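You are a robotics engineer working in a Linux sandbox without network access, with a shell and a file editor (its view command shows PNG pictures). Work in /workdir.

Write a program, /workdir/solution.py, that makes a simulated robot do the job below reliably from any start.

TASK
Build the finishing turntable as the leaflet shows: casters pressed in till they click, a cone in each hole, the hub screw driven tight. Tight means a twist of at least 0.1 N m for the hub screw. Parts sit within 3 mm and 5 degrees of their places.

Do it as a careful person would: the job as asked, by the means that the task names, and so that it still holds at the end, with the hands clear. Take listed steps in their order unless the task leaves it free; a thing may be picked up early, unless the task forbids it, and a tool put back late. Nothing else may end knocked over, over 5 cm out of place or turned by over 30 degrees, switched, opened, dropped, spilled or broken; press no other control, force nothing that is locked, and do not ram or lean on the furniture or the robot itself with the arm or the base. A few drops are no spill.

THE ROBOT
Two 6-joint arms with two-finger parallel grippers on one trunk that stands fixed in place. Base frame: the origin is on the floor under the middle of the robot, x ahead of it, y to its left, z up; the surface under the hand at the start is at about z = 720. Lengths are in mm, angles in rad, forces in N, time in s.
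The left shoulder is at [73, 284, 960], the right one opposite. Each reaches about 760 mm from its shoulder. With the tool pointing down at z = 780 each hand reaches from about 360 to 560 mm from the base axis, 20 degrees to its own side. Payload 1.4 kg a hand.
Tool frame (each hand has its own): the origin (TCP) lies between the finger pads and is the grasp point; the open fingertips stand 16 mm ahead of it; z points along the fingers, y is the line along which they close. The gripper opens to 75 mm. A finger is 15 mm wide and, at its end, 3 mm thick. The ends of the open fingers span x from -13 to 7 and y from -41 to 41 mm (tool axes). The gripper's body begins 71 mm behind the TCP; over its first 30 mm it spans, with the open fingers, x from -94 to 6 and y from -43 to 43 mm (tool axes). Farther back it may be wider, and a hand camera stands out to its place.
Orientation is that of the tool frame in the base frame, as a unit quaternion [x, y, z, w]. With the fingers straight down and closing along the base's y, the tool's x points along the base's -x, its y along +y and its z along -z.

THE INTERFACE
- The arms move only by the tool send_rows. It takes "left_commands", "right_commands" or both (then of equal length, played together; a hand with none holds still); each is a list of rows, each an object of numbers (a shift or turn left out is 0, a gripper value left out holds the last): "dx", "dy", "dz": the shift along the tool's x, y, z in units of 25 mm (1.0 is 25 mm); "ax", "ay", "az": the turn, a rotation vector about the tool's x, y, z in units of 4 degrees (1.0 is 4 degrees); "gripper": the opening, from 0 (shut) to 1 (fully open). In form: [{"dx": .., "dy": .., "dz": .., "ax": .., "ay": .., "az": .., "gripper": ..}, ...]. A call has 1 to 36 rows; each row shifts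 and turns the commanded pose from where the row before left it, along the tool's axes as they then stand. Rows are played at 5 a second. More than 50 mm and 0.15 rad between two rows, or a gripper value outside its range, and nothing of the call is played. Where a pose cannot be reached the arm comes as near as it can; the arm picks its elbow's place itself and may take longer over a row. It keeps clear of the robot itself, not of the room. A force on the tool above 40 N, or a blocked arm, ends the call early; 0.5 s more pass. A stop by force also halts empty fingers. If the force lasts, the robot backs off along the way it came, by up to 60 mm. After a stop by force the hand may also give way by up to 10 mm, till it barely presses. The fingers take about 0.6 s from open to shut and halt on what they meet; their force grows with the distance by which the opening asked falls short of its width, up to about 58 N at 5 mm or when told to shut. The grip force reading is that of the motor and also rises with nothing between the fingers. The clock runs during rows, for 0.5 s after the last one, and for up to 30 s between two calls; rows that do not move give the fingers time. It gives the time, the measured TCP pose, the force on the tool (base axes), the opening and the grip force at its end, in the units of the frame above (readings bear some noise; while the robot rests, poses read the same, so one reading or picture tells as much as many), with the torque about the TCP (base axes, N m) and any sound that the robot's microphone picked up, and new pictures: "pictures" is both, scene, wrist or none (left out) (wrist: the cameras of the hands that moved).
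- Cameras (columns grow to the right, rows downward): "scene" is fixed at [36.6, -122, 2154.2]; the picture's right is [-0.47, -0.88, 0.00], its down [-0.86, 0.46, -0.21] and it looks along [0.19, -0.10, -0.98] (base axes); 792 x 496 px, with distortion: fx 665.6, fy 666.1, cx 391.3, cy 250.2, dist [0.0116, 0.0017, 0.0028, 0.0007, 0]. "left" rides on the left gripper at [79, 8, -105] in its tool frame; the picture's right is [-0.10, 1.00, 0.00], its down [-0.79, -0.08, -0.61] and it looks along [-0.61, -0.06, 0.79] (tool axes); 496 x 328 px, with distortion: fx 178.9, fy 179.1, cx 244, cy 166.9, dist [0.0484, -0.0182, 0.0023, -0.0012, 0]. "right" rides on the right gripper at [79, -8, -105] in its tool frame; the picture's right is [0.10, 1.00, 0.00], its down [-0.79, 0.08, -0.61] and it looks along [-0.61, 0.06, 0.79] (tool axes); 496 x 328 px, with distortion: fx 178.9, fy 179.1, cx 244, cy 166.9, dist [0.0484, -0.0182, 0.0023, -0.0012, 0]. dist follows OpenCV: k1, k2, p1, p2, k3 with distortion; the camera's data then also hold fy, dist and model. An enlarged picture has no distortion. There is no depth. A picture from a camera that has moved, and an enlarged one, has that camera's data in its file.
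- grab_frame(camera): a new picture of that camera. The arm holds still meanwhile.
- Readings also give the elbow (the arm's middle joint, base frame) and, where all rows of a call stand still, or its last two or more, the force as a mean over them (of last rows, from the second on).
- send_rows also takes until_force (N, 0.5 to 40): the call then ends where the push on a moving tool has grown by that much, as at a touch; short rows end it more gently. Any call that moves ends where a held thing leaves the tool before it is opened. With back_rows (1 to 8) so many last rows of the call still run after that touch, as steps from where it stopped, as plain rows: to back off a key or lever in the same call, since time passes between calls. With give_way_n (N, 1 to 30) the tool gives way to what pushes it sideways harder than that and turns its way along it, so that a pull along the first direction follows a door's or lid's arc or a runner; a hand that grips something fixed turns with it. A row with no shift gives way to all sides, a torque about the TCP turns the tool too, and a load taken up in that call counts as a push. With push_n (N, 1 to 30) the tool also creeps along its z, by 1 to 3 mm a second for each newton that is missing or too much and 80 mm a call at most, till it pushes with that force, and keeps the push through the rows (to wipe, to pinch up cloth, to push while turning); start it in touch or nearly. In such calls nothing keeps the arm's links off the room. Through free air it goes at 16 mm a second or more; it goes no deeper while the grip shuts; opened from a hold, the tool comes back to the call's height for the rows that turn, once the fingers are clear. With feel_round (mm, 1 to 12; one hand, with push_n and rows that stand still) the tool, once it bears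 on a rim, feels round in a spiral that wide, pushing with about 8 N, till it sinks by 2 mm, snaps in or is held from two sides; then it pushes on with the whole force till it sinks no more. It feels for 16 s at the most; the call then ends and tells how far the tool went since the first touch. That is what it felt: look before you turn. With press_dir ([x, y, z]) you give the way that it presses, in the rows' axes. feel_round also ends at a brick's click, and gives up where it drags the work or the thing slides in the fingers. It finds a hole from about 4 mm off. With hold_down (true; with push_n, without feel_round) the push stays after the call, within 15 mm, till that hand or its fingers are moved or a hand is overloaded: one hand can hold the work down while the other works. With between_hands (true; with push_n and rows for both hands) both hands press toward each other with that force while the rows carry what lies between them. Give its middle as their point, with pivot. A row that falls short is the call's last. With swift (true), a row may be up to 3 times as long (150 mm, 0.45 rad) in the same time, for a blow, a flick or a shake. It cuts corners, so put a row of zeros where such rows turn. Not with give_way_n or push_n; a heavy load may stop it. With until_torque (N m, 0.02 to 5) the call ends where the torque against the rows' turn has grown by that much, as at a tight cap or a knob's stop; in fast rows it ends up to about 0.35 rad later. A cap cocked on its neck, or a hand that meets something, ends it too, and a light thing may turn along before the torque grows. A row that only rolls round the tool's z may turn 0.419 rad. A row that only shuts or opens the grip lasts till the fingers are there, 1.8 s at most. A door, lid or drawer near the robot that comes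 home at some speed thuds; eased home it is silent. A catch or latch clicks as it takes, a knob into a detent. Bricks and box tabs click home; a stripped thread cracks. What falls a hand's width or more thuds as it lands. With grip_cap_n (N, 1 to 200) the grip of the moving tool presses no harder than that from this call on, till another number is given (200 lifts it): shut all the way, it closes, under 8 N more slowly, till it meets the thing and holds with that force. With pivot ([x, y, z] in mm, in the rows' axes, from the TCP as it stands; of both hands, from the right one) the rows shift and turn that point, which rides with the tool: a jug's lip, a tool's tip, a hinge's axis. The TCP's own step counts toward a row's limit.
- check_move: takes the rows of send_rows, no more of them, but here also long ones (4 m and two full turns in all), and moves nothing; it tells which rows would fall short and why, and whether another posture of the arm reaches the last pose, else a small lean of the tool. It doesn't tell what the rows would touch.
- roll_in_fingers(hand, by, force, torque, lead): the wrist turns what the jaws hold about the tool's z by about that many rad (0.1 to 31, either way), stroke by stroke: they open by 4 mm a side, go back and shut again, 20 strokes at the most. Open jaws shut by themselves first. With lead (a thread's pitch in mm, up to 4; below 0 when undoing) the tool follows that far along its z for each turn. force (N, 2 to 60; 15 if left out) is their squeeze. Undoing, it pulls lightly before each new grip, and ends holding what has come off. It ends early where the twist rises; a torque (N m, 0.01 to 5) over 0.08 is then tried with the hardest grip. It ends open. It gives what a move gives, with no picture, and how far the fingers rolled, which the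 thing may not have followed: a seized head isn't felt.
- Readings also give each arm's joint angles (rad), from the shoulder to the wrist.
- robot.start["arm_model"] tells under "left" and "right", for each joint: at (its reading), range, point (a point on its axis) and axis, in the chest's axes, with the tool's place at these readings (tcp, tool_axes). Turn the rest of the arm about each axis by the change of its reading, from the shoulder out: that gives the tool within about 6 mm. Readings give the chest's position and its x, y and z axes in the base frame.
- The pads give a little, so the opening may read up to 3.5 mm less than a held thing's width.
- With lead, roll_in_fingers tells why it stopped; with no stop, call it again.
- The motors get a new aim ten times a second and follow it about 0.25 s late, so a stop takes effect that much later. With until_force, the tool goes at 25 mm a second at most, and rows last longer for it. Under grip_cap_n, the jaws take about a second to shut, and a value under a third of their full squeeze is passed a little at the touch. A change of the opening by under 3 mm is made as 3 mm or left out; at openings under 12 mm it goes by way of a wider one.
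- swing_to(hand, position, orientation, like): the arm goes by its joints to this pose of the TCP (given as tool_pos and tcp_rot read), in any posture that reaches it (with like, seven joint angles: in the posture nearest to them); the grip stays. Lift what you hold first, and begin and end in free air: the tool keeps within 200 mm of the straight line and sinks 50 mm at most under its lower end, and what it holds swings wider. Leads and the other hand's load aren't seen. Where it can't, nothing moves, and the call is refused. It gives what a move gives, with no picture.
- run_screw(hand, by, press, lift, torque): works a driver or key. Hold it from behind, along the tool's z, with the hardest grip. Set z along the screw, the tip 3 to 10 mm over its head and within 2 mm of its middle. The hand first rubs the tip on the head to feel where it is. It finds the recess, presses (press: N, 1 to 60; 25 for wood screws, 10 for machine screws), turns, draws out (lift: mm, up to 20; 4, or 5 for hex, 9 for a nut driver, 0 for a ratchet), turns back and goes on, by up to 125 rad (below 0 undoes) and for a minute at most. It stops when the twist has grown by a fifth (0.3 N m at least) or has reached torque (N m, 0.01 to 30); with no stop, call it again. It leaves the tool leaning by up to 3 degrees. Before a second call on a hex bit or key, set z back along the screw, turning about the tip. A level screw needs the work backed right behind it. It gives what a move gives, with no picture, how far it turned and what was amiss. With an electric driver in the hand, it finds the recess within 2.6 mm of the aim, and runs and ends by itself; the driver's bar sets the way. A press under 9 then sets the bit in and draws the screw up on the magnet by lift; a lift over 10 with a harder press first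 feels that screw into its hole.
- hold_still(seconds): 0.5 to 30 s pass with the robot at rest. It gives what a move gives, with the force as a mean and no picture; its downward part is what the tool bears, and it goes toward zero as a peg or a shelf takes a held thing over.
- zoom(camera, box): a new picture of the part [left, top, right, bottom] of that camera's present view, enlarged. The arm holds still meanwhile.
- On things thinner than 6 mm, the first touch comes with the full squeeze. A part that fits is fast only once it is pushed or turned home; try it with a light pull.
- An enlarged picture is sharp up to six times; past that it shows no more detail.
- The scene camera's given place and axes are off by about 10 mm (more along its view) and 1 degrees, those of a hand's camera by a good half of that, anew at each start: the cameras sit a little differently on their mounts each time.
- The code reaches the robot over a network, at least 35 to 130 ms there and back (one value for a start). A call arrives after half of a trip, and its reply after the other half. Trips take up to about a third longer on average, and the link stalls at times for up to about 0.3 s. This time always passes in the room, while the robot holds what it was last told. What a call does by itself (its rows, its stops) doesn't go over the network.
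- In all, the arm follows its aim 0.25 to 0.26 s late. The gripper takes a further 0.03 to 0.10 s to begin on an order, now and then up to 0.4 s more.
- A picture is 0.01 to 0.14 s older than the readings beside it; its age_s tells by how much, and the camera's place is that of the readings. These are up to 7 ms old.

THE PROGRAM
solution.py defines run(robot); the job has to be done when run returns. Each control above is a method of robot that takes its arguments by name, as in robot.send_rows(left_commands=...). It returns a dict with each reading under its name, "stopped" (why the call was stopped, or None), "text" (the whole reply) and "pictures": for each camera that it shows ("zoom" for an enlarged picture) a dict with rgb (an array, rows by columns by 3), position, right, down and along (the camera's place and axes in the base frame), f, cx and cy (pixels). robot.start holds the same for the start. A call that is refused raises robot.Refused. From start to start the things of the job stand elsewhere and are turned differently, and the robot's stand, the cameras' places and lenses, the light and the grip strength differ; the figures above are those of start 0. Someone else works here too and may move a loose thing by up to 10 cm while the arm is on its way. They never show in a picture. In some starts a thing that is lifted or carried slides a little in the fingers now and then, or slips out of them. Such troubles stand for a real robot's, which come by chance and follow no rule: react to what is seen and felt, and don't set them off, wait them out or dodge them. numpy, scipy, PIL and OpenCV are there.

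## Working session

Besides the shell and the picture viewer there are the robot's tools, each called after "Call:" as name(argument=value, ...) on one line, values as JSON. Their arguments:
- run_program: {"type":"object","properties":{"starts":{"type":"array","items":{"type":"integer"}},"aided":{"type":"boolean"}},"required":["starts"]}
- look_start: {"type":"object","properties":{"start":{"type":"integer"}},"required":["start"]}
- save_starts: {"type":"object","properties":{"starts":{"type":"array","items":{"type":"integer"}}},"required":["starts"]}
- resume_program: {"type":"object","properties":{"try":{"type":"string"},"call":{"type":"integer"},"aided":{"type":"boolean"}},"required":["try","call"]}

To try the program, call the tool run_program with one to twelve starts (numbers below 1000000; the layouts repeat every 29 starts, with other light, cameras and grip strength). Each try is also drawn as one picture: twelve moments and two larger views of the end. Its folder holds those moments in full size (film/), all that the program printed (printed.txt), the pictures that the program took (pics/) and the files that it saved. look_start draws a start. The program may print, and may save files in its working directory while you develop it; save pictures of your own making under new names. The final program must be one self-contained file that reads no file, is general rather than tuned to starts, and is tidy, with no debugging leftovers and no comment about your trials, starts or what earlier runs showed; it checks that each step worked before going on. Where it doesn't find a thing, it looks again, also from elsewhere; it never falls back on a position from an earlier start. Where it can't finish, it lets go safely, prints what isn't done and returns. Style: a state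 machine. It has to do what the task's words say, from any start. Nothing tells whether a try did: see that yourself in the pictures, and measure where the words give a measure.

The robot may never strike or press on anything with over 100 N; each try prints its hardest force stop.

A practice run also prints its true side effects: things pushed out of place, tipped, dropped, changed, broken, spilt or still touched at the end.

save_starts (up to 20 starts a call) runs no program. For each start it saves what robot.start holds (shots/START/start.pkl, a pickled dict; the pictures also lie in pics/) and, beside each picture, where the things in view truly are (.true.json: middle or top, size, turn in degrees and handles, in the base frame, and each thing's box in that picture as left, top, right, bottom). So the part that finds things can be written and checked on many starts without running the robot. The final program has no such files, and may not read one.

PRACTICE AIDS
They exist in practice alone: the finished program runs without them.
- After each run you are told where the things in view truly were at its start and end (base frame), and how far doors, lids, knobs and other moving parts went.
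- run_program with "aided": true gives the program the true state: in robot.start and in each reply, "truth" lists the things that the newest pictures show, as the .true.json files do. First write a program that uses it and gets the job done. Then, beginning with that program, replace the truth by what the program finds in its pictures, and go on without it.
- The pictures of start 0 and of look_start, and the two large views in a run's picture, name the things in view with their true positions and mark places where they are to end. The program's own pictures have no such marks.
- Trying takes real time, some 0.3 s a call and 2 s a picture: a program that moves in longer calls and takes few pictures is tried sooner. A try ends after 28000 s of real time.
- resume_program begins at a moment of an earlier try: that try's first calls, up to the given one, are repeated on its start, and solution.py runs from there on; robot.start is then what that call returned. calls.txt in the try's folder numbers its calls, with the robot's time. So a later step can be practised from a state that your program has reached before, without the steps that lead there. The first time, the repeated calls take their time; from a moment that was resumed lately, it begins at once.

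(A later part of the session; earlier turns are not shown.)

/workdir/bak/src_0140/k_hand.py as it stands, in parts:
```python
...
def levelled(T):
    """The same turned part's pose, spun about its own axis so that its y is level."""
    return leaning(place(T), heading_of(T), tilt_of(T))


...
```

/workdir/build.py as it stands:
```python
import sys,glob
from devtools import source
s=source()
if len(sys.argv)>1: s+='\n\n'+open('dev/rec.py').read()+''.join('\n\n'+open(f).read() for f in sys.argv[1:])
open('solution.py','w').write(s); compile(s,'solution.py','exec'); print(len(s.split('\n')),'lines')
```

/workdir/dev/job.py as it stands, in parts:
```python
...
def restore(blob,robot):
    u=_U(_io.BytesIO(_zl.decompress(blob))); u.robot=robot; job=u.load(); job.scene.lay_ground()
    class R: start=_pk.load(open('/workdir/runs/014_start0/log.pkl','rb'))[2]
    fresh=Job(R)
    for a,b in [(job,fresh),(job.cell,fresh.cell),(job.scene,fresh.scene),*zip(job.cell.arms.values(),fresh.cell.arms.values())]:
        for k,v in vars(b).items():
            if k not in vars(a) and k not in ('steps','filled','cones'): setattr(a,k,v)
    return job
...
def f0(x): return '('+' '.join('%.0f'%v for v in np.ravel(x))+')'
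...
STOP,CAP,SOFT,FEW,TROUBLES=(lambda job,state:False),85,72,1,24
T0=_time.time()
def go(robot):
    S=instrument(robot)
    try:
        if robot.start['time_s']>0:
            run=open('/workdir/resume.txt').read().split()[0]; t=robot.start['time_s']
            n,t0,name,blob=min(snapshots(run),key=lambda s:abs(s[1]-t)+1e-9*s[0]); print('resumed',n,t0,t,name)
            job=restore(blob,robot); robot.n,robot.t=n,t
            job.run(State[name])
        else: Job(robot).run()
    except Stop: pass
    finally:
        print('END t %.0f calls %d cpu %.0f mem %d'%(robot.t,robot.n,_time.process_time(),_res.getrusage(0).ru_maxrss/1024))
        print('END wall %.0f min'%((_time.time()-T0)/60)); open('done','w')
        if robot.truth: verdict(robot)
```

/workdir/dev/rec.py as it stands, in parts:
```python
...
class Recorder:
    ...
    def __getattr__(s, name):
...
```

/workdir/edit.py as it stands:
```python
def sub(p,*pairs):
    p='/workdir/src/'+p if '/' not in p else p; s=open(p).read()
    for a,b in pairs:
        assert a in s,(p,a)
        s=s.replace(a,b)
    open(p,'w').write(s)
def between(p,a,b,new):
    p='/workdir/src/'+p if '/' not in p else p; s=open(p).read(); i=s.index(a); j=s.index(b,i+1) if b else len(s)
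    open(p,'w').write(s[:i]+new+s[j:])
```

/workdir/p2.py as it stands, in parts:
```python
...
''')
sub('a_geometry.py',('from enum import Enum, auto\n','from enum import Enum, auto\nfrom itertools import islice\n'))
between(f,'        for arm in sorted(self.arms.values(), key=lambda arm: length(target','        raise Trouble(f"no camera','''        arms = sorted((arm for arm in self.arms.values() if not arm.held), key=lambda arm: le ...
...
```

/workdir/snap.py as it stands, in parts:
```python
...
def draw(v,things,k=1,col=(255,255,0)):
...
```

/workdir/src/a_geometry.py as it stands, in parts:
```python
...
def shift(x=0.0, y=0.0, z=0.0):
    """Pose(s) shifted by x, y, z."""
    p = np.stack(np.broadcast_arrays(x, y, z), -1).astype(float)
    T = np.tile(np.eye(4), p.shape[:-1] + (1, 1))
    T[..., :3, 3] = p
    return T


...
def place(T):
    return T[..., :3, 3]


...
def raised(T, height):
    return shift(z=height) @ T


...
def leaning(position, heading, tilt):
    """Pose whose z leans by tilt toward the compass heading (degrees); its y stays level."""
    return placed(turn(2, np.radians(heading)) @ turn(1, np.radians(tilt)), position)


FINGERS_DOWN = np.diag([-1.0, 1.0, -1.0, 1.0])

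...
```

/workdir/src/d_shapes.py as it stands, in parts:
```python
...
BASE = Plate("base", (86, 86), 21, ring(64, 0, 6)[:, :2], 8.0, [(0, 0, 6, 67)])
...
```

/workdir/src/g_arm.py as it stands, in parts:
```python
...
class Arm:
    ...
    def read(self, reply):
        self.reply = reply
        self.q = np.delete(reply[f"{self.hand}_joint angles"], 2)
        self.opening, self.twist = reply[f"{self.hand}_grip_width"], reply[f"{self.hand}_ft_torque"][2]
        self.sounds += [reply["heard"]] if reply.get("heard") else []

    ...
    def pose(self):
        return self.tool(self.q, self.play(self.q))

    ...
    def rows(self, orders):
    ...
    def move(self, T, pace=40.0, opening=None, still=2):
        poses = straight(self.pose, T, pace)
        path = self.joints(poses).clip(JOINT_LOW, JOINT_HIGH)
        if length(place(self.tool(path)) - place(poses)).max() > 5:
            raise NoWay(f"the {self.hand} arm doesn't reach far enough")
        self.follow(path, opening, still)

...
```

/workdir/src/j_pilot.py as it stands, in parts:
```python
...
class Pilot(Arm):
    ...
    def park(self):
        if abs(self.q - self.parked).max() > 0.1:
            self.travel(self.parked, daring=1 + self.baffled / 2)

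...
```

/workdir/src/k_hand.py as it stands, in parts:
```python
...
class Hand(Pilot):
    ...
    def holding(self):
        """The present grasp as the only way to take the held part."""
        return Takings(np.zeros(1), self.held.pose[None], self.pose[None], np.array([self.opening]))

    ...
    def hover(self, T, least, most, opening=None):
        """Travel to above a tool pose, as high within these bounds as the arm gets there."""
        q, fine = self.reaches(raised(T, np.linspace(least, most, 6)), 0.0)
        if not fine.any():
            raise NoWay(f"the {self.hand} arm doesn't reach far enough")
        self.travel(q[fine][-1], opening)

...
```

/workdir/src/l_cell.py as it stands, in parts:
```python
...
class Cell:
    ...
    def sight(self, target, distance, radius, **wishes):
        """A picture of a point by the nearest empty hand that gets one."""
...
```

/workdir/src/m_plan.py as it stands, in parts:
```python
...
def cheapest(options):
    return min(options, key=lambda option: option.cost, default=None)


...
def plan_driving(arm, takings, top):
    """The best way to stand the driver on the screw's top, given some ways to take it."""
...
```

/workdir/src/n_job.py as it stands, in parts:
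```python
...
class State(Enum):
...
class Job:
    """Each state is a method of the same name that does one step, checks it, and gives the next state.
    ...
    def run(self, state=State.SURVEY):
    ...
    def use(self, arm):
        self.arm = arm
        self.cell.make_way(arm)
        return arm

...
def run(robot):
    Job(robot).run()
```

```bash
cd /workdir && cat > e.py <<'EOF'
from edit import *
sub('a_geometry.py',("""FINGERS_DOWN = ""","""def levelled(T, height):
    \"\"\"The level pose at a height that has T's heading and lies straight above or below it.\"\"\"
    return leaning([*place(T)[:2], height], np.degrees(np.arctan2(T[1, 0], T[0, 0])), 0)


FINGERS_DOWN = """))
sub('/workdir/dev/job.py',("""        else: Job(robot).run()
""","""        else:
            job=Job(robot); PREPARE(job,robot,S); job.run()
"""),("T0=_time.time()\n","T0=_time.time()\ndef PREPARE(job,robot,S): pass\n"),
("job=restore(blob,robot); robot.n,robot.t=n,t","job=restore(blob,robot); robot.n,robot.t=n,t; PREPARE(job,robot,S)"))
EOF
python e.py
cat > dev/drop.py <<'EOF'
# ---- dev: let go of held things on purpose, to practise the recovery
def dropper(job,robot,S,plan):
    send=Recorder.__getattr__(robot,'send_rows'); rng=np.random.default_rng(int(_os.getcwd().split('start')[-1].split('_')[0])+7)
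    plan=plan(rng); print('DROPS',plan)
    def mine(**k):
        (key,rows),=k.items(); arm=job.cell.arms[key[:-9]]
        name=arm.held and arm.held.shape.name
        if name in plan and len(rows)>=8 and 'dx' in rows[0] and S['state'] not in ('DRIVE','RECOVER','GIVE_UP') and sum(abs(r.get(c,0)) for r in rows for c in ('dx','dy','dz'))>0.5:
            plan[name][0]-=1
            if plan[name][0]<0:
                plan[name].pop(0)
                if not plan[name]: del plan[name]
                n=int(rng.integers(6,len(rows)+1)); send(**{key:rows[:n]})
                send(**{key:[{'gripper':min(1,(arm.opening+10)/75)},{'dx':0},{'dx':0},{'dx':0}]})
                r=send(**{key:[{'gripper':0},{'dx':0},{'dx':0},{'dx':0}]})
                print('INJECTED',name,S['state'],'row',n,'of',len(rows),f0(r[arm.hand+'_tool_pos']),'w',r[arm.hand+'_grip_width'],r.get('heard'))
                return dict(r,stopped='the held thing left the tool')
        return send(**k)
    robot.send_rows=mine
EOF
cat > dev/short.py <<'EOF'
# ---- dev: straight to the driver, and drop it
def PREPARE(job,robot,S):
    dropper(job,robot,S,lambda rng:{'driver':[int(rng.choice([0,1,1,1,2,2]))]})
    choose=Job.choose
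    Job.screw_top=property(lambda j:j.scene.fixtures[BASE].pose@shift(z=83))
    def ch(j):
        j.filled=list(j.steps); j.reviews_due=0
        return choose(j)
    Job.choose=ch
    def seat_bit(j):
        arm=j.use(j.arm); move=cheapest(plan_driving(arm, arm.holding(), place(j.screw_top)))
        arm.hover(move.setting,22,26); arm.move(raised(arm.pose,-15),6); j.tight=True
        arm.move(raised(arm.pose,22),8)
        return State.RETURN_DRIVER
    Job.seat_bit=seat_bit
    def give_up(j):
        views=[]
        try:
            for a in j.cell.arms.values(): j.use(a).park()
            v=j.cell.sight(j.last_seen,400,400,slant=15,margin=80)
            t=[t for t in robot.truth if 'screwdriver' in t['name']]; print('TRUTH',t)
            p=np.array(t[0]['centre'],float) if t else j.last_seen
            for _ in range(2): views.append(j.cell.sight(p,300,150,slant=22,unlike=views,apart=40,margin=60))
        except Exception: _tb.print_exc(file=_sys.stdout)
        return State.FINISH
    if not hasattr(Job,'find_driver'): Job.give_up=give_up
EOF
python build.py dev/job.py dev/drop.py dev/short.py; echo 038 > batch
```

```text
3407 lines
```

Call:
run_program(starts=[80,81,82,83,84,85,86,87], aided=true)

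```text
start 80: the program ran to its end; ended at 177 s after 87 calls; force stops 0; side effects: none; picture: runs/038_start80/film.png
truly, at the start (base frame, mm): turntable base middle [476.0, 87.0, 753.0], turned -90.0 degrees; bronze sleeve middle [408.0, 219.0, 743.0], turned -39.0 degrees; turntable platter middle [452.0, 391.0, 734.0], turned 6.0 degrees; hub washer middle [266.0, 225.0, 742.0], turned 8.0 degrees; painting cone middle [327.0, 100.0, 743.0], turned -114.0 degrees; painting cone middle [280.0, -300.0, 743.0], turned 55.0 degrees; painting cone middle [392.0, -326.0, 743.0], turned -106.0 degrees; painting cone middle [545.0, -42.0, 743.0], turned 38.0 degrees; painting cone middle [605.0, -290.0, 743.0], turned 168.0 degrees; painting cone middle [275.0, 28.0, 743.0], turned -168.0 degrees; ball caster middle [257.0, -32.0, 732.0], turned 113.0 degrees; ball caster middle [411.0, -47.0, 732.0], turned -164.0 degrees; ball caster middle [675.0, -178.0, 732.0], turned -71.0 degrees; ball caster middle [612.0, 7.0, 732.0], turned 101.0 degrees; ball caster middle [278.0, 79.0, 732.0], turned 82.0 degrees; ball caster middle [375.0, -175.0, 732.0], turned 179.0 degrees
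truly, at the end (base frame, mm): turntable base middle [476.0, 87.0, 753.0], turned -90.0 degrees; bronze sleeve middle [408.0, 219.0, 743.0], turned -39.0 degrees; turntable platter middle [452.0, 391.0, 734.0], turned 6.0 degrees; hub washer middle [266.0, 225.0, 742.0], turned 8.0 degrees; painting cone middle [327.0, 100.0, 743.0], turned -114.0 degrees; painting cone middle [280.0, -300.0, 743.0], turned 55.0 degrees; painting cone middle [392.0, -326.0, 743.0], turned -106.0 degrees; painting cone middle [545.0, -42.0, 743.0], turned 38.0 degrees; painting cone middle [605.0, -290.0, 743.0], turned 168.0 degrees; painting cone middle [275.0, 28.0, 743.0], turned -168.0 degrees; ball caster middle [257.0, -32.0, 732.0], turned 113.0 degrees; ball caster middle [411.0, -47.0, 732.0], turned -164.0 degrees; ball caster middle [675.0, -178.0, 732.0], turned -71.0 degrees; ball caster middle [612.0, 7.0, 732.0], turned 101.0 degrees; ball caster middle [278.0, 79.0, 732.0], turned 82.0 degrees; ball caster middle [375.0, -175.0, 732.0], turned 179.0 degrees

start 81: the program ran to its end; ended at 190 s after 90 calls; force stops 0; side effects: none; picture: runs/038_start81/film.png
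truly, at the start (base frame, mm): turntable base middle [425.0, -114.0, 753.0], turned -88.0 degrees; bronze sleeve middle [557.0, -11.0, 743.0], turned 98.0 degrees; turntable platter middle [459.0, 129.0, 734.0], turned -104.0 degrees; hub washer middle [285.0, -181.0, 724.0], turned -36.0 degrees; painting cone middle [551.0, -236.0, 743.0], turned 174.0 degrees; painting cone middle [240.0, -93.0, 743.0], turned -166.0 degrees; painting cone middle [584.0, -519.0, 743.0], turned 94.0 degrees; painting cone middle [216.0, -315.0, 730.0], turned 119.0 degrees; painting cone middle [607.0, -163.0, 743.0], turned 83.0 degrees; painting cone middle [312.0, -447.0, 743.0], turned 134.0 degrees; ball caster middle [233.0, -347.0, 732.0], turned 83.0 degrees; ball caster middle [294.0, -78.0, 732.0], turned 101.0 degrees; ball caster middle [448.0, -504.0, 732.0], turned -4.0 degrees; ball caster middle [585.0, -56.0, 732.0], turned 110.0 degrees; ball caster middle [241.0, -20.0, 732.0], turned -124.0 degrees; ball caster middle [392.0, -433.0, 732.0], turned 113.0 degrees
truly, at the end (base frame, mm): turntable base middle [425.0, -114.0, 753.0], turned -89.0 degrees; bronze sleeve middle [557.0, -11.0, 743.0], turned 98.0 degrees; turntable platter middle [459.0, 129.0, 734.0], turned -104.0 degrees; hub washer middle [248.0, -156.0, 725.0], turned -41.0 degrees; painting cone middle [551.0, -236.0, 743.0], turned 174.0 degrees; painting cone middle [240.0, -93.0, 743.0], turned -166.0 degrees; painting cone middle [584.0, -519.0, 743.0], turned 94.0 degrees; painting cone middle [216.0, -315.0, 730.0], turned 119.0 degrees; painting cone middle [607.0, -163.0, 743.0], turned 83.0 degrees; painting cone middle [312.0, -447.0, 743.0], turned 134.0 degrees; ball caster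 middle [233.0, -347.0, 732.0], turned 83.0 degrees; ball caster middle [294.0, -78.0, 732.0], turned 101.0 degrees; ball caster middle [448.0, -504.0, 732.0], turned -4.0 degrees; ball caster middle [585.0, -56.0, 732.0], turned 110.0 degrees; ball caster middle [241.0, -20.0, 732.0], turned -124.0 degrees; ball caster middle [392.0, -433.0, 732.0], turned 113.0 degrees

start 82: the program ran to its end; ended at 200 s after 95 calls; force stops 0; side effects: none; picture: runs/038_start82/film.png
truly, at the start (base frame, mm): turntable base middle [496.0, -34.0, 753.0], turned -159.0 degrees; bronze sleeve middle [307.0, 318.0, 743.0], turned 1.0 degrees; turntable platter middle [503.0, 271.0, 734.0], turned 137.0 degrees; hub washer middle [236.0, 55.0, 724.0], turned 119.0 degrees; painting cone middle [449.0, -362.0, 743.0], turned 16.0 degrees; painting cone middle [294.0, -51.0, 743.0], turned -27.0 degrees; painting cone middle [293.0, 58.0, 743.0], turned -7.0 degrees; painting cone middle [602.0, -378.0, 743.0], turned 13.0 degrees; painting cone middle [400.0, -321.0, 743.0], turned -93.0 degrees; painting cone middle [336.0, -205.0, 753.0], turned -26.0 degrees; ball caster middle [466.0, -432.0, 732.0], turned -71.0 degrees; ball caster middle [400.0, -392.0, 732.0], turned -15.0 degrees; ball caster middle [254.0, -124.0, 732.0], turned -175.0 degrees; ball caster middle [346.0, -403.0, 732.0], turned -54.0 degrees; ball caster middle [226.0, -281.0, 732.0], turned -20.0 degrees; ball caster middle [406.0, -182.0, 732.0], turned 126.0 degrees
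truly, at the end (base frame, mm): turntable base middle [497.0, -34.0, 753.0], turned -159.0 degrees; bronze sleeve middle [307.0, 318.0, 743.0], turned 1.0 degrees; turntable platter middle [503.0, 271.0, 734.0], turned 137.0 degrees; hub washer middle [236.0, 55.0, 724.0], turned 119.0 degrees; painting cone middle [449.0, -362.0, 743.0], turned 16.0 degrees; painting cone middle [216.0, 7.0, 730.0], turned -16.0 degrees; painting cone middle [293.0, 58.0, 743.0], turned -7.0 degrees; painting cone middle [602.0, -378.0, 743.0], turned 13.0 degrees; painting cone middle [400.0, -321.0, 743.0], turned -93.0 degrees; painting cone middle [336.0, -205.0, 753.0], turned -26.0 degrees; ball caster middle [466.0, -432.0, 732.0], turned -71.0 degrees; ball caster middle [400.0, -392.0, 732.0], turned -15.0 degrees; ball caster middle [254.0, -124.0, 732.0], turned -175.0 degrees; ball caster middle [346.0, -403.0, 732.0], turned -54.0 degrees; ball caster middle [226.0, -281.0, 732.0], turned -20.0 degrees; ball caster middle [406.0, -182.0, 732.0], turned 126.0 degrees

start 83: the program ran to its end; ended at 175 s after 84 calls; force stops 0; side effects: none; picture: runs/038_start83/film.png
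truly, at the start (base frame, mm): turntable base middle [425.0, -241.0, 753.0], turned 179.0 degrees; bronze sleeve middle [289.0, -134.0, 743.0], turned -158.0 degrees; turntable platter middle [500.0, 38.0, 734.0], turned -128.0 degrees; hub washer middle [230.0, 24.0, 724.0], turned 45.0 degrees; painting cone middle [418.0, -615.0, 743.0], turned 113.0 degrees; painting cone middle [347.0, -600.0, 743.0], turned -30.0 degrees; painting cone middle [666.0, -548.0, 743.0], turned -45.0 degrees; painting cone middle [248.0, -245.0, 743.0], turned 15.0 degrees; painting cone middle [384.0, -456.0, 743.0], turned -88.0 degrees; painting cone middle [503.0, -343.0, 739.0], turned 166.0 degrees; ball caster middle [464.0, -619.0, 732.0], turned 9.0 degrees; ball caster middle [232.0, -421.0, 732.0], turned 162.0 degrees; ball caster middle [564.0, -636.0, 732.0], turned -68.0 degrees; ball caster middle [417.0, -565.0, 732.0], turned -84.0 degrees; ball caster middle [599.0, -309.0, 732.0], turned -101.0 degrees; ball caster middle [298.0, -323.0, 732.0], turned -63.0 degrees
truly, at the end (base frame, mm): turntable base middle [424.0, -241.0, 753.0], turned 178.0 degrees; bronze sleeve middle [289.0, -134.0, 743.0], turned -158.0 degrees; turntable platter middle [500.0, 38.0, 734.0], turned -128.0 degrees; hub washer middle [230.0, 24.0, 724.0], turned 45.0 degrees; painting cone middle [418.0, -615.0, 743.0], turned 113.0 degrees; painting cone middle [347.0, -600.0, 743.0], turned -30.0 degrees; painting cone middle [666.0, -548.0, 743.0], turned -45.0 degrees; painting cone middle [248.0, -245.0, 743.0], turned 15.0 degrees; painting cone middle [365.0, -573.0, 730.0], turned -17.0 degrees; painting cone middle [502.0, -343.0, 739.0], turned 166.0 degrees; ball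 caster middle [464.0, -619.0, 732.0], turned 9.0 degrees; ball caster middle [232.0, -421.0, 732.0], turned 162.0 degrees; ball caster middle [564.0, -636.0, 732.0], turned -68.0 degrees; ball caster middle [414.0, -573.0, 732.0], turned -16.0 degrees; ball caster middle [599.0, -309.0, 732.0], turned -101.0 degrees; ball caster middle [298.0, -323.0, 732.0], turned -63.0 degrees

start 84: the program ran to its end; ended at 184 s after 92 calls; force stops 0; side effects: none; picture: runs/038_start84/film.png
truly, at the start (base frame, mm): turntable base middle [496.0, 93.0, 753.0], turned 94.0 degrees; bronze sleeve middle [236.0, 265.0, 743.0], turned 173.0 degrees; turntable platter middle [483.0, 401.0, 734.0], turned 179.0 degrees; hub washer middle [294.0, 259.0, 742.0], turned -88.0 degrees; painting cone middle [352.0, -298.0, 743.0], turned -152.0 degrees; painting cone middle [330.0, -21.0, 730.0], turned 67.0 degrees; painting cone middle [288.0, 75.0, 743.0], turned -44.0 degrees; painting cone middle [506.0, -215.0, 753.0], turned -138.0 degrees; painting cone middle [282.0, 10.0, 743.0], turned 40.0 degrees; painting cone middle [638.0, -261.0, 743.0], turned 64.0 degrees; ball caster middle [507.0, -299.0, 732.0], turned -152.0 degrees; ball caster middle [686.0, -172.0, 732.0], turned 8.0 degrees; ball caster middle [393.0, -172.0, 732.0], turned -75.0 degrees; ball caster middle [332.0, 129.0, 732.0], turned -135.0 degrees; ball caster middle [387.0, -78.0, 732.0], turned 104.0 degrees; ball caster middle [279.0, -53.0, 732.0], turned -156.0 degrees
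truly, at the end (base frame, mm): turntable base middle [497.0, 94.0, 753.0], turned 94.0 degrees; bronze sleeve middle [236.0, 265.0, 743.0], turned 173.0 degrees; turntable platter middle [483.0, 401.0, 734.0], turned 179.0 degrees; hub washer middle [294.0, 259.0, 742.0], turned -88.0 degrees; painting cone middle [352.0, -298.0, 743.0], turned -152.0 degrees; painting cone middle [330.0, -21.0, 730.0], turned 67.0 degrees; painting cone middle [288.0, 75.0, 743.0], turned -44.0 degrees; painting cone middle [506.0, -215.0, 753.0], turned -138.0 degrees; painting cone middle [282.0, 10.0, 743.0], turned 40.0 degrees; painting cone middle [638.0, -261.0, 743.0], turned 64.0 degrees; ball caster middle [507.0, -299.0, 732.0], turned -152.0 degrees; ball caster middle [686.0, -172.0, 732.0], turned 8.0 degrees; ball caster middle [393.0, -172.0, 732.0], turned -75.0 degrees; ball caster middle [332.0, 129.0, 732.0], turned -135.0 degrees; ball caster middle [387.0, -78.0, 732.0], turned 104.0 degrees; ball caster middle [279.0, -53.0, 732.0], turned -156.0 degrees

start 85: the program ran to its end; ended at 173 s after 84 calls; force stops 0; side effects: none; picture: runs/038_start85/film.png
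truly, at the start (base frame, mm): turntable base middle [474.0, 10.0, 753.0], turned -89.0 degrees; bronze sleeve middle [279.0, 218.0, 761.0], turned 64.0 degrees; turntable platter middle [518.0, 229.0, 734.0], turned 107.0 degrees; hub washer middle [239.0, 30.0, 724.0], turned 20.0 degrees; painting cone middle [442.0, -127.0, 743.0], turned 155.0 degrees; painting cone middle [298.0, -76.0, 743.0], turned 177.0 degrees; painting cone middle [336.0, 15.0, 743.0], turned 157.0 degrees; painting cone middle [507.0, -315.0, 753.0], turned -179.0 degrees; painting cone middle [376.0, -128.0, 743.0], turned -36.0 degrees; ball caster middle [356.0, 146.0, 732.0], turned 85.0 degrees; ball caster middle [247.0, -49.0, 732.0], turned -83.0 degrees; ball caster middle [249.0, -212.0, 732.0], turned -134.0 degrees; ball caster middle [403.0, -428.0, 732.0], turned 12.0 degrees; ball caster middle [336.0, -397.0, 732.0], turned -6.0 degrees; ball caster middle [622.0, -54.0, 732.0], turned -163.0 degrees; hub screw middle [361.0, 388.0, 724.0], turned 173.0 degrees
truly, at the end (base frame, mm): turntable base middle [474.0, 10.0, 753.0], turned -89.0 degrees; bronze sleeve middle [279.0, 218.0, 761.0], turned 64.0 degrees; turntable platter middle [518.0, 230.0, 734.0], turned 107.0 degrees; hub washer middle [239.0, 30.0, 724.0], turned 20.0 degrees; painting cone middle [442.0, -127.0, 743.0], turned 155.0 degrees; painting cone middle [298.0, -76.0, 743.0], turned 177.0 degrees; painting cone middle [624.0, -292.0, 743.0], turned -169.0 degrees; painting cone middle [336.0, 15.0, 743.0], turned 157.0 degrees; painting cone middle [507.0, -315.0, 753.0], turned -179.0 degrees; painting cone middle [376.0, -128.0, 743.0], turned -36.0 degrees; ball caster middle [356.0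, 146.0, 732.0], turned 85.0 degrees; ball caster middle [247.0, -49.0, 732.0], turned -83.0 degrees; ball caster middle [249.0, -212.0, 732.0], turned -134.0 degrees; ball caster middle [403.0, -428.0, 732.0], turned 12.0 degrees; ball caster middle [336.0, -397.0, 732.0], turned -6.0 degrees; ball caster middle [622.0, -54.0, 732.0], turned -163.0 degrees

start 86: the program ran to its end; ended at 183 s after 89 calls; force stops 0; side effects: none; picture: runs/038_start86/film.png
truly, at the start (base frame, mm): turntable base middle [467.0, -68.0, 753.0], turned -91.0 degrees; bronze sleeve middle [340.0, 270.0, 743.0], turned 96.0 degrees; turntable platter middle [498.0, 160.0, 734.0], turned 167.0 degrees; hub washer middle [268.0, 32.0, 724.0], turned -120.0 degrees; painting cone middle [463.0, -446.0, 743.0], turned 2.0 degrees; painting cone middle [246.0, -272.0, 743.0], turned 4.0 degrees; painting cone middle [328.0, -404.0, 743.0], turned 139.0 degrees; painting cone middle [380.0, -421.0, 743.0], turned 96.0 degrees; painting cone middle [625.0, -427.0, 743.0], turned -165.0 degrees; painting cone middle [333.0, -77.0, 743.0], turned -82.0 degrees; ball caster middle [353.0, 54.0, 732.0], turned -60.0 degrees; ball caster middle [331.0, -167.0, 732.0], turned 9.0 degrees; ball caster middle [287.0, -176.0, 732.0], turned 47.0 degrees; ball caster middle [274.0, -448.0, 732.0], turned 2.0 degrees; ball caster middle [585.0, -134.0, 732.0], turned 155.0 degrees; ball caster middle [265.0, -68.0, 732.0], turned 54.0 degrees
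truly, at the end (base frame, mm): turntable base middle [467.0, -68.0, 753.0], turned -91.0 degrees; bronze sleeve middle [340.0, 270.0, 743.0], turned 96.0 degrees; turntable platter middle [498.0, 160.0, 734.0], turned 167.0 degrees; hub washer middle [268.0, 32.0, 724.0], turned -120.0 degrees; painting cone middle [463.0, -446.0, 743.0], turned 2.0 degrees; painting cone middle [246.0, -272.0, 743.0], turned 4.0 degrees; painting cone middle [376.0, -477.0, 730.0], turned -42.0 degrees; painting cone middle [445.0, -416.0, 730.0], turned 68.0 degrees; painting cone middle [625.0, -427.0, 743.0], turned -165.0 degrees; painting cone middle [333.0, -77.0, 743.0], turned -82.0 degrees; ball caster middle [353.0, 54.0, 732.0], turned -60.0 degrees; ball caster middle [331.0, -167.0, 732.0], turned 9.0 degrees; ball caster middle [287.0, -176.0, 732.0], turned 47.0 degrees; ball caster middle [274.0, -448.0, 732.0], turned 2.0 degrees; ball caster middle [585.0, -134.0, 732.0], turned 155.0 degrees; ball caster middle [265.0, -68.0, 732.0], turned 54.0 degrees

start 87: the program ran to its end; ended at 160 s after 76 calls; force stops 0; side effects: none; picture: runs/038_start87/film.png
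truly, at the start (base frame, mm): turntable base middle [307.0, -278.0, 753.0], turned -97.0 degrees; bronze sleeve middle [296.0, -105.0, 743.0], turned -159.0 degrees; turntable platter middle [468.0, 76.0, 734.0], turned 76.0 degrees; hub washer middle [234.0, -39.0, 724.0], turned 177.0 degrees; painting cone middle [497.0, -128.0, 743.0], turned -64.0 degrees; painting cone middle [590.0, -493.0, 730.0], turned 121.0 degrees; painting cone middle [595.0, -528.0, 743.0], turned 140.0 degrees; painting cone middle [568.0, -197.0, 743.0], turned 105.0 degrees; painting cone middle [507.0, -596.0, 743.0], turned 40.0 degrees; painting cone middle [340.0, -625.0, 743.0], turned 41.0 degrees; ball caster middle [307.0, -571.0, 732.0], turned -16.0 degrees; ball caster middle [412.0, -153.0, 732.0], turned 96.0 degrees; ball caster middle [458.0, -255.0, 732.0], turned 107.0 degrees; ball caster middle [445.0, -327.0, 732.0], turned 103.0 degrees; ball caster middle [499.0, -281.0, 732.0], turned 5.0 degrees; ball caster middle [227.0, -523.0, 732.0], turned -143.0 degrees
truly, at the end (base frame, mm): turntable base middle [307.0, -278.0, 753.0], turned -97.0 degrees; bronze sleeve middle [296.0, -105.0, 743.0], turned -159.0 degrees; turntable platter middle [468.0, 76.0, 734.0], turned 76.0 degrees; hub washer middle [234.0, -39.0, 724.0], turned 177.0 degrees; painting cone middle [497.0, -128.0, 743.0], turned -64.0 degrees; painting cone middle [590.0, -493.0, 730.0], turned 121.0 degrees; painting cone middle [595.0, -528.0, 743.0], turned 140.0 degrees; painting cone middle [568.0, -197.0, 743.0], turned 105.0 degrees; painting cone middle [507.0, -596.0, 743.0], turned 40.0 degrees; painting cone middle [340.0, -625.0, 743.0], turned 41.0 degrees; ball caster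 middle [307.0, -571.0, 732.0], turned -16.0 degrees; ball caster middle [412.0, -153.0, 732.0], turned 96.0 degrees; ball caster middle [458.0, -255.0, 732.0], turned 107.0 degrees; ball caster middle [445.0, -327.0, 732.0], turned 103.0 degrees; ball caster middle [499.0, -281.0, 732.0], turned 5.0 degrees; ball caster middle [227.0, -523.0, 732.0], turned -143.0 degrees
```

```bash
cd /workdir; for d in runs/038_start*; do echo $d; grep -E "INJECTED|TRUTH|Error|screwdr|END wall" $d/out.txt | cut -c1-260; done; python - <<'EOF'
import cv2,glob,numpy as np
ims=[]
for d in sorted(glob.glob('/workdir/runs/038_start*')):
    f=sorted(glob.glob(d+'/film/*'))[-1]; im=cv2.imread(f); ims.append(cv2.resize(im,(490,int(490*im.shape[0]/im.shape[1]))))
print(sorted(glob.glob(d+'/film/*')))
cv2.imwrite('/workdir/view/a.png',np.vstack([np.hstack(ims[i:i+4]) for i in (0,4)]))
EOF
```

```text
runs/038_start80
INJECTED driver SEAT_BIT row 10 of 13 (472 96 1045) w 0.0 None
TRUTH []
END wall 8 min
runs/038_start81
INJECTED driver SEAT_BIT row 7 of 14 (495 -156 1050) w 0.0 None
TRUTH []
END wall 9 min
runs/038_start82
INJECTED driver SEAT_BIT row 7 of 8 (498 -25 1087) w 0.0 None
TRUTH []
END wall 8 min
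runs/038_start83
INJECTED driver SEAT_BIT row 8 of 13 (453 -252 1055) w 0.0 None
TRUTH []
END wall 8 min
runs/038_start84
INJECTED driver SEAT_BIT row 6 of 8 (499 104 1065) w 0.0 None
TRUTH []
END wall 7 min
runs/038_start85
INJECTED driver SEAT_BIT row 11 of 14 (479 15 1048) w 0.0 None
TRUTH []
END wall 8 min
runs/038_start86
INJECTED driver SEAT_BIT row 8 of 8 (470 -59 1084) w 0.0 None
TRUTH []
END wall 8 min
runs/038_start87
INJECTED driver FETCH_DRIVER row 8 of 15 (607 -407 1006) w 0.0 None
END wall 9 min
['/workdir/runs/038_start87/film/00_0s.png', '/workdir/runs/038_start87/film/01_11s.png', '/workdir/runs/038_start87/film/02_23s.png', '/workdir/runs/038_start87/film/03_29s.png', '/workdir/runs/038_start87/film/04_40s.png', '/workdir/runs/038_start87/film/05_61s.png', '/workdir/runs/038_start87/film/06_75s.png', '/workdir/runs/038_start87/film/07_88s.png', '/workdir/runs/038_start87/film/08_101s.png', '/workdir/runs/038_start87/film/09_137s.png', '/workdir/runs/038_start87/film/10_154s.png', '/workdir/runs/038_start87/film/11_160s.png']
```

View /workdir/view/a.png

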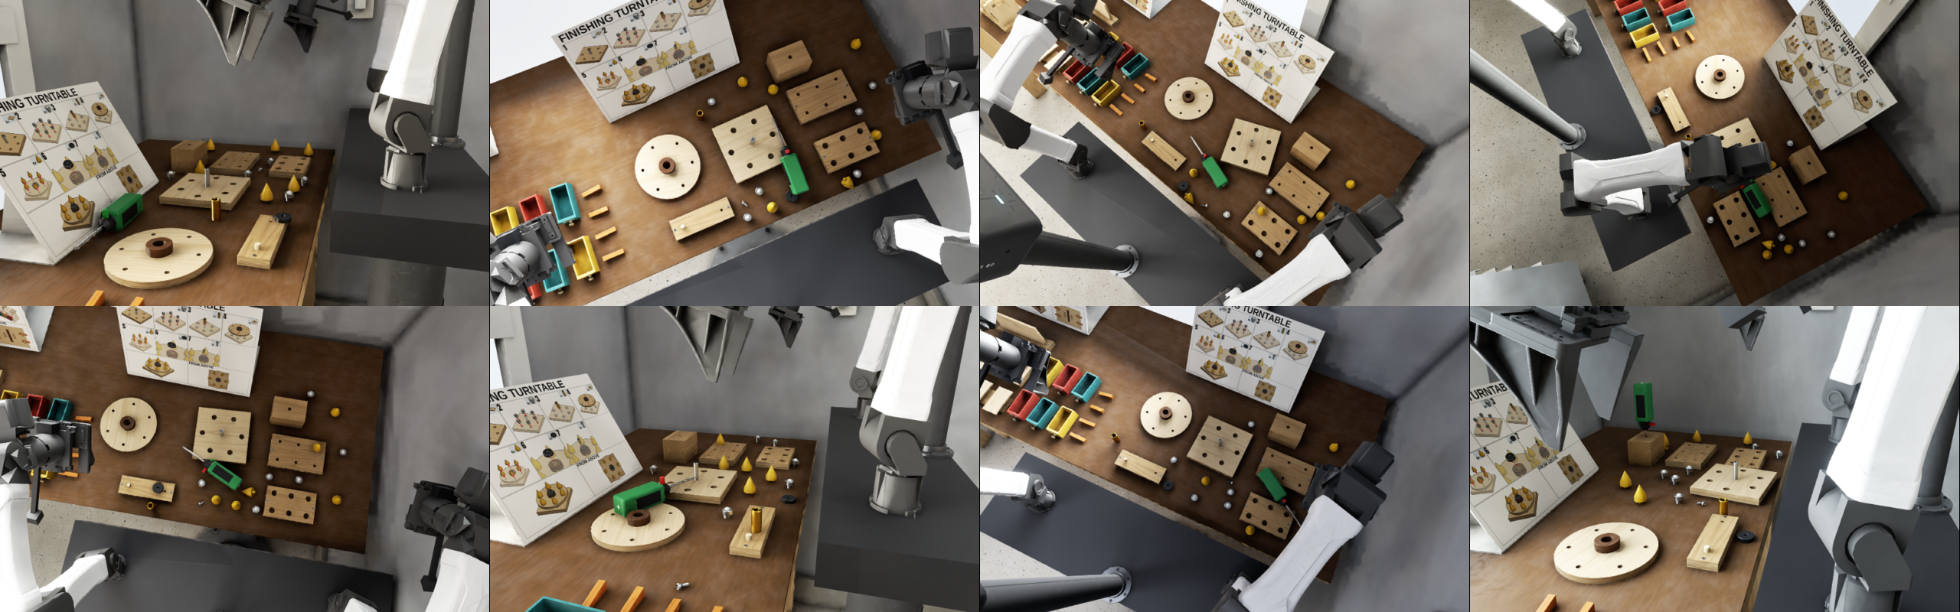

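```bash
cd /workdir && cat > t95.py <<'EOF'
exec(open('snap.py').read())
ims=[]
for s in range(80,88):
    vs=[v for v in views(f'038_start{s}',60,999) if v.tag=='GIVE_UP']
    for v in vs: v.tag=str(s); ims.append(cv2.resize(draw(v,[]),(326,216),interpolation=cv2.INTER_AREA))
    while len(ims)%3: ims.append(ims[0]*0)
while len(ims)%6: ims.append(ims[0]*0)
cv2.imwrite('view/a.png',np.vstack([np.hstack(ims[i:i+6]) for i in range(0,len(ims),6)]))
EOF
python t95.py; tail -5 runs/038_start87/out.txt | cut -c1-150; sed -n 1,135p src/c_view.py
```

```text
END hub washer (234 -39 724)t0
END hub screw 
END turntable platter (468 76 734)t0
END turntable base (307 -278 753)t0
END []
# ---------------------------------------------------------------- pictures and edge fitting

YELLOW, STEEL, BLACK, DARK, GREEN, RED, BROWN, BARE, WOOD, PALE, GLARE = range(11)


def ramp(value, none, full):
    return np.clip((value - none) / (full - none), 0, 1)


def picture_pose(picture):
    axes = np.array([picture["right"], picture["down"], picture["along"]], float).T
    T = placed(np.eye(4), picture["position"])
    T[:3, :3] = Rotation.from_matrix(axes).as_matrix()
    return T


def sample(image, uv):
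    """Bilinear samples of an image at pixel positions (... x 2)."""
    flat = np.asarray(uv, np.float32).reshape(-1, 2)
    count = len(flat)
    grid = np.zeros((-(-max(count, 1) // 1024) * 1024, 2), np.float32)
    grid[:count] = flat
    out = cv2.remap(image, grid.reshape(-1, 1024, 2), None, cv2.INTER_LINEAR, borderMode=cv2.BORDER_REPLICATE)
    return out.reshape((-1,) + image.shape[2:])[:count].reshape(np.shape(uv)[:-1] + image.shape[2:])


class View:
    """One undistorted picture of a hand camera, with the arm's state when it was taken."""

    def __init__(self, picture, hand, q, play, opening):
        self.rgb = np.ascontiguousarray(picture["rgb"], np.uint8)
        self.focal, self.centre = float(picture["f"]), np.array([picture["cx"], picture["cy"]], float)
        self.size = np.array(self.rgb.shape[1::-1])
        self.hand, self.q, self.play, self.opening = hand, q, play, opening
        self.smooth = cv2.GaussianBlur(self.rgb.astype(np.float32), (0, 0), 0.7)
        self.clear = np.ones(self.rgb.shape[:2], np.uint8)
        self.pose = self.tool = None

    @property
    def eye(self):
        return place(self.pose)

    def project(self, points):
        local = (points - self.eye) @ self.pose[:3, :3]
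        return local[..., :2] / np.maximum(local[..., 2:], 1.0) * self.focal + self.centre

    def scale(self, point):
        """Pixels per mm at a point."""
        return self.focal / np.maximum((point - self.eye) @ self.pose[:3, 2], 1.0)

    def rays(self, uv):
        flat = (np.asarray(uv, float) - self.centre) / self.focal
        return unit(np.concatenate([flat, np.ones_like(flat[..., :1])], -1) @ self.pose[:3, :3].T)

    def at_height(self, uv, z):
        rays = self.rays(uv)
        return self.eye + rays * (z - self.eye[2]) / np.minimum(rays[..., 2:], -0.02)

    def open_at(self, uv, border=2):
        """Which pixel positions lie in the picture and are not hidden by the robot."""
        return ((uv > border) & (uv < self.size - 1 - border)).all(-1) & (self.clear[self.index(uv)] > 0)

    def index(self, uv):
        column, row = np.moveaxis(np.clip(uv + 0.5, 0, self.size - 1).astype(int), -1, 0)
        return row, column

    def paint(self, mask, hulls, value=1):
        """Fill the outlines of convex point sets into a mask."""
        for points in hulls:
            uv = np.clip(self.project(points), -5000, 5000)
            cv2.fillConvexPoly(mask, cv2.convexHull(np.round(uv * 8).astype(np.int32)), value, shift=3)
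        return mask

    def colours(self, woods=()):
        """How far each pixel is of each colour of the kit. Woods are the outlines of wooden things,
        on which a grey or a pale yellow must be purer to count, and a glare brighter."""
        red, green, blue = np.moveaxis(self.smooth, -1, 0)
        warmth, richness = (red - blue) / (red + blue + 14), (green - blue) / (green + blue + 14)
        limit, least, glaring = (np.full(warmth.shape, value, np.float32) for value in (0.15, 0.15, 190))
        for hulls in woods:
            inside = cv2.dilate(self.paint(self.blank(), hulls), np.ones((5, 5))) > 0
            if inside.sum() > 50:
                limit[inside] = np.clip(0.5 * np.median(warmth[inside]), 0.03, 0.15)
                least[inside] = np.clip(np.median(richness[inside]) + 0.08, 0.15, 0.3)
                glaring[inside] = max(np.median(green[inside]) + 25, 190)
        grey = ramp(warmth - limit, 0.04, -0.04) * ramp((green - red) / (green + red + 14), 0.16, 0.10)
        brown = (warmth > 0.13) & (warmth < 0.62) & (green > 0.53 * red - 2) & (green < 0.88 * red)
        plain = brown & (warmth > 0.2) & (green < 0.8 * red)
        table = float(np.percentile(red[plain], 35)) if plain.sum() > 500 else 60.0
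        yellow = ramp(richness, 0.36, 0.52) * ramp(green / (red + 1) + 0.6 * np.maximum(richness - 0.5, 0), 0.52, 0.62)
        maps = {YELLOW: yellow * ramp(green / (red + 1), 1.2, 1.05),
                STEEL: grey * ramp(green / table, 0.6, 1.2),
                BLACK: grey * ramp(green / table, 2.4, 1.5) * ramp(green / table, 0.08, 0.2),
                DARK: ramp(red / table, 1.0, 0.5),
                GREEN: ramp((green - red) / (green + red + 14), 0.12, 0.25) * ramp((green - blue) / (green + blue + 14), 0.08, 0.18),
                RED: (red > 2.8 * np.maximum(green, blue)) & (red > 0.9 * table + 10),
                BROWN: brown & ((warmth < 0.5) | (red < 2.0 * table)),
                BARE: brown & (warmth > 0.17) & (green < 0.84 * red) & (red < 2.0 * table),
                WOOD: (warmth > 0.04) & (warmth < 0.55) & (green > 0.62 * red) & (red > 1.7 * table),
                PALE: ramp(richness - least, 0, 0.06) * ramp(abs(green / (red + 1) - 0.95), 0.15, 0.1),
                GLARE: (green > glaring) & (green > 0.945 * red) & (blue < green + 6)}
        return np.dstack([maps[key] for key in sorted(maps)]).astype(np.float32)

    def alone(self):
        """The same picture in its camera's own frame, with nothing masked."""
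        other = copy.copy(self)
        other.pose, other.clear = np.eye(4), np.ones_like(self.clear)
        return other

    def from_frame(self, T):
        """The same picture with its camera placed in the axes of a pose."""
        other = copy.copy(self)
        other.pose = inverse(T) @ self.pose
        return other

    def without(self, hulls):
        """The same picture with these outlines masked."""
        other = copy.copy(self)
        other.clear = self.paint(self.clear.copy(), [hull for hull in hulls if self.scale(hull).max() < 50], 0)
        return other

    def without_yellow(self):
        other = copy.copy(self)
        other.clear = self.clear * cv2.erode((self.colours()[..., YELLOW] < 0.5).astype(np.uint8), np.ones((5, 5)))
        return other

    def blank(self):
        return np.zeros(self.rgb.shape[:2], np.uint8)


class Edges:
    """Points on a shape's visible edges: place, tangent, outward direction, and whether
    the outside is brighter (+1), darker (-1) or either (0)."""

    def __init__(self, points, tangents, outward, contrast=0.0):
```

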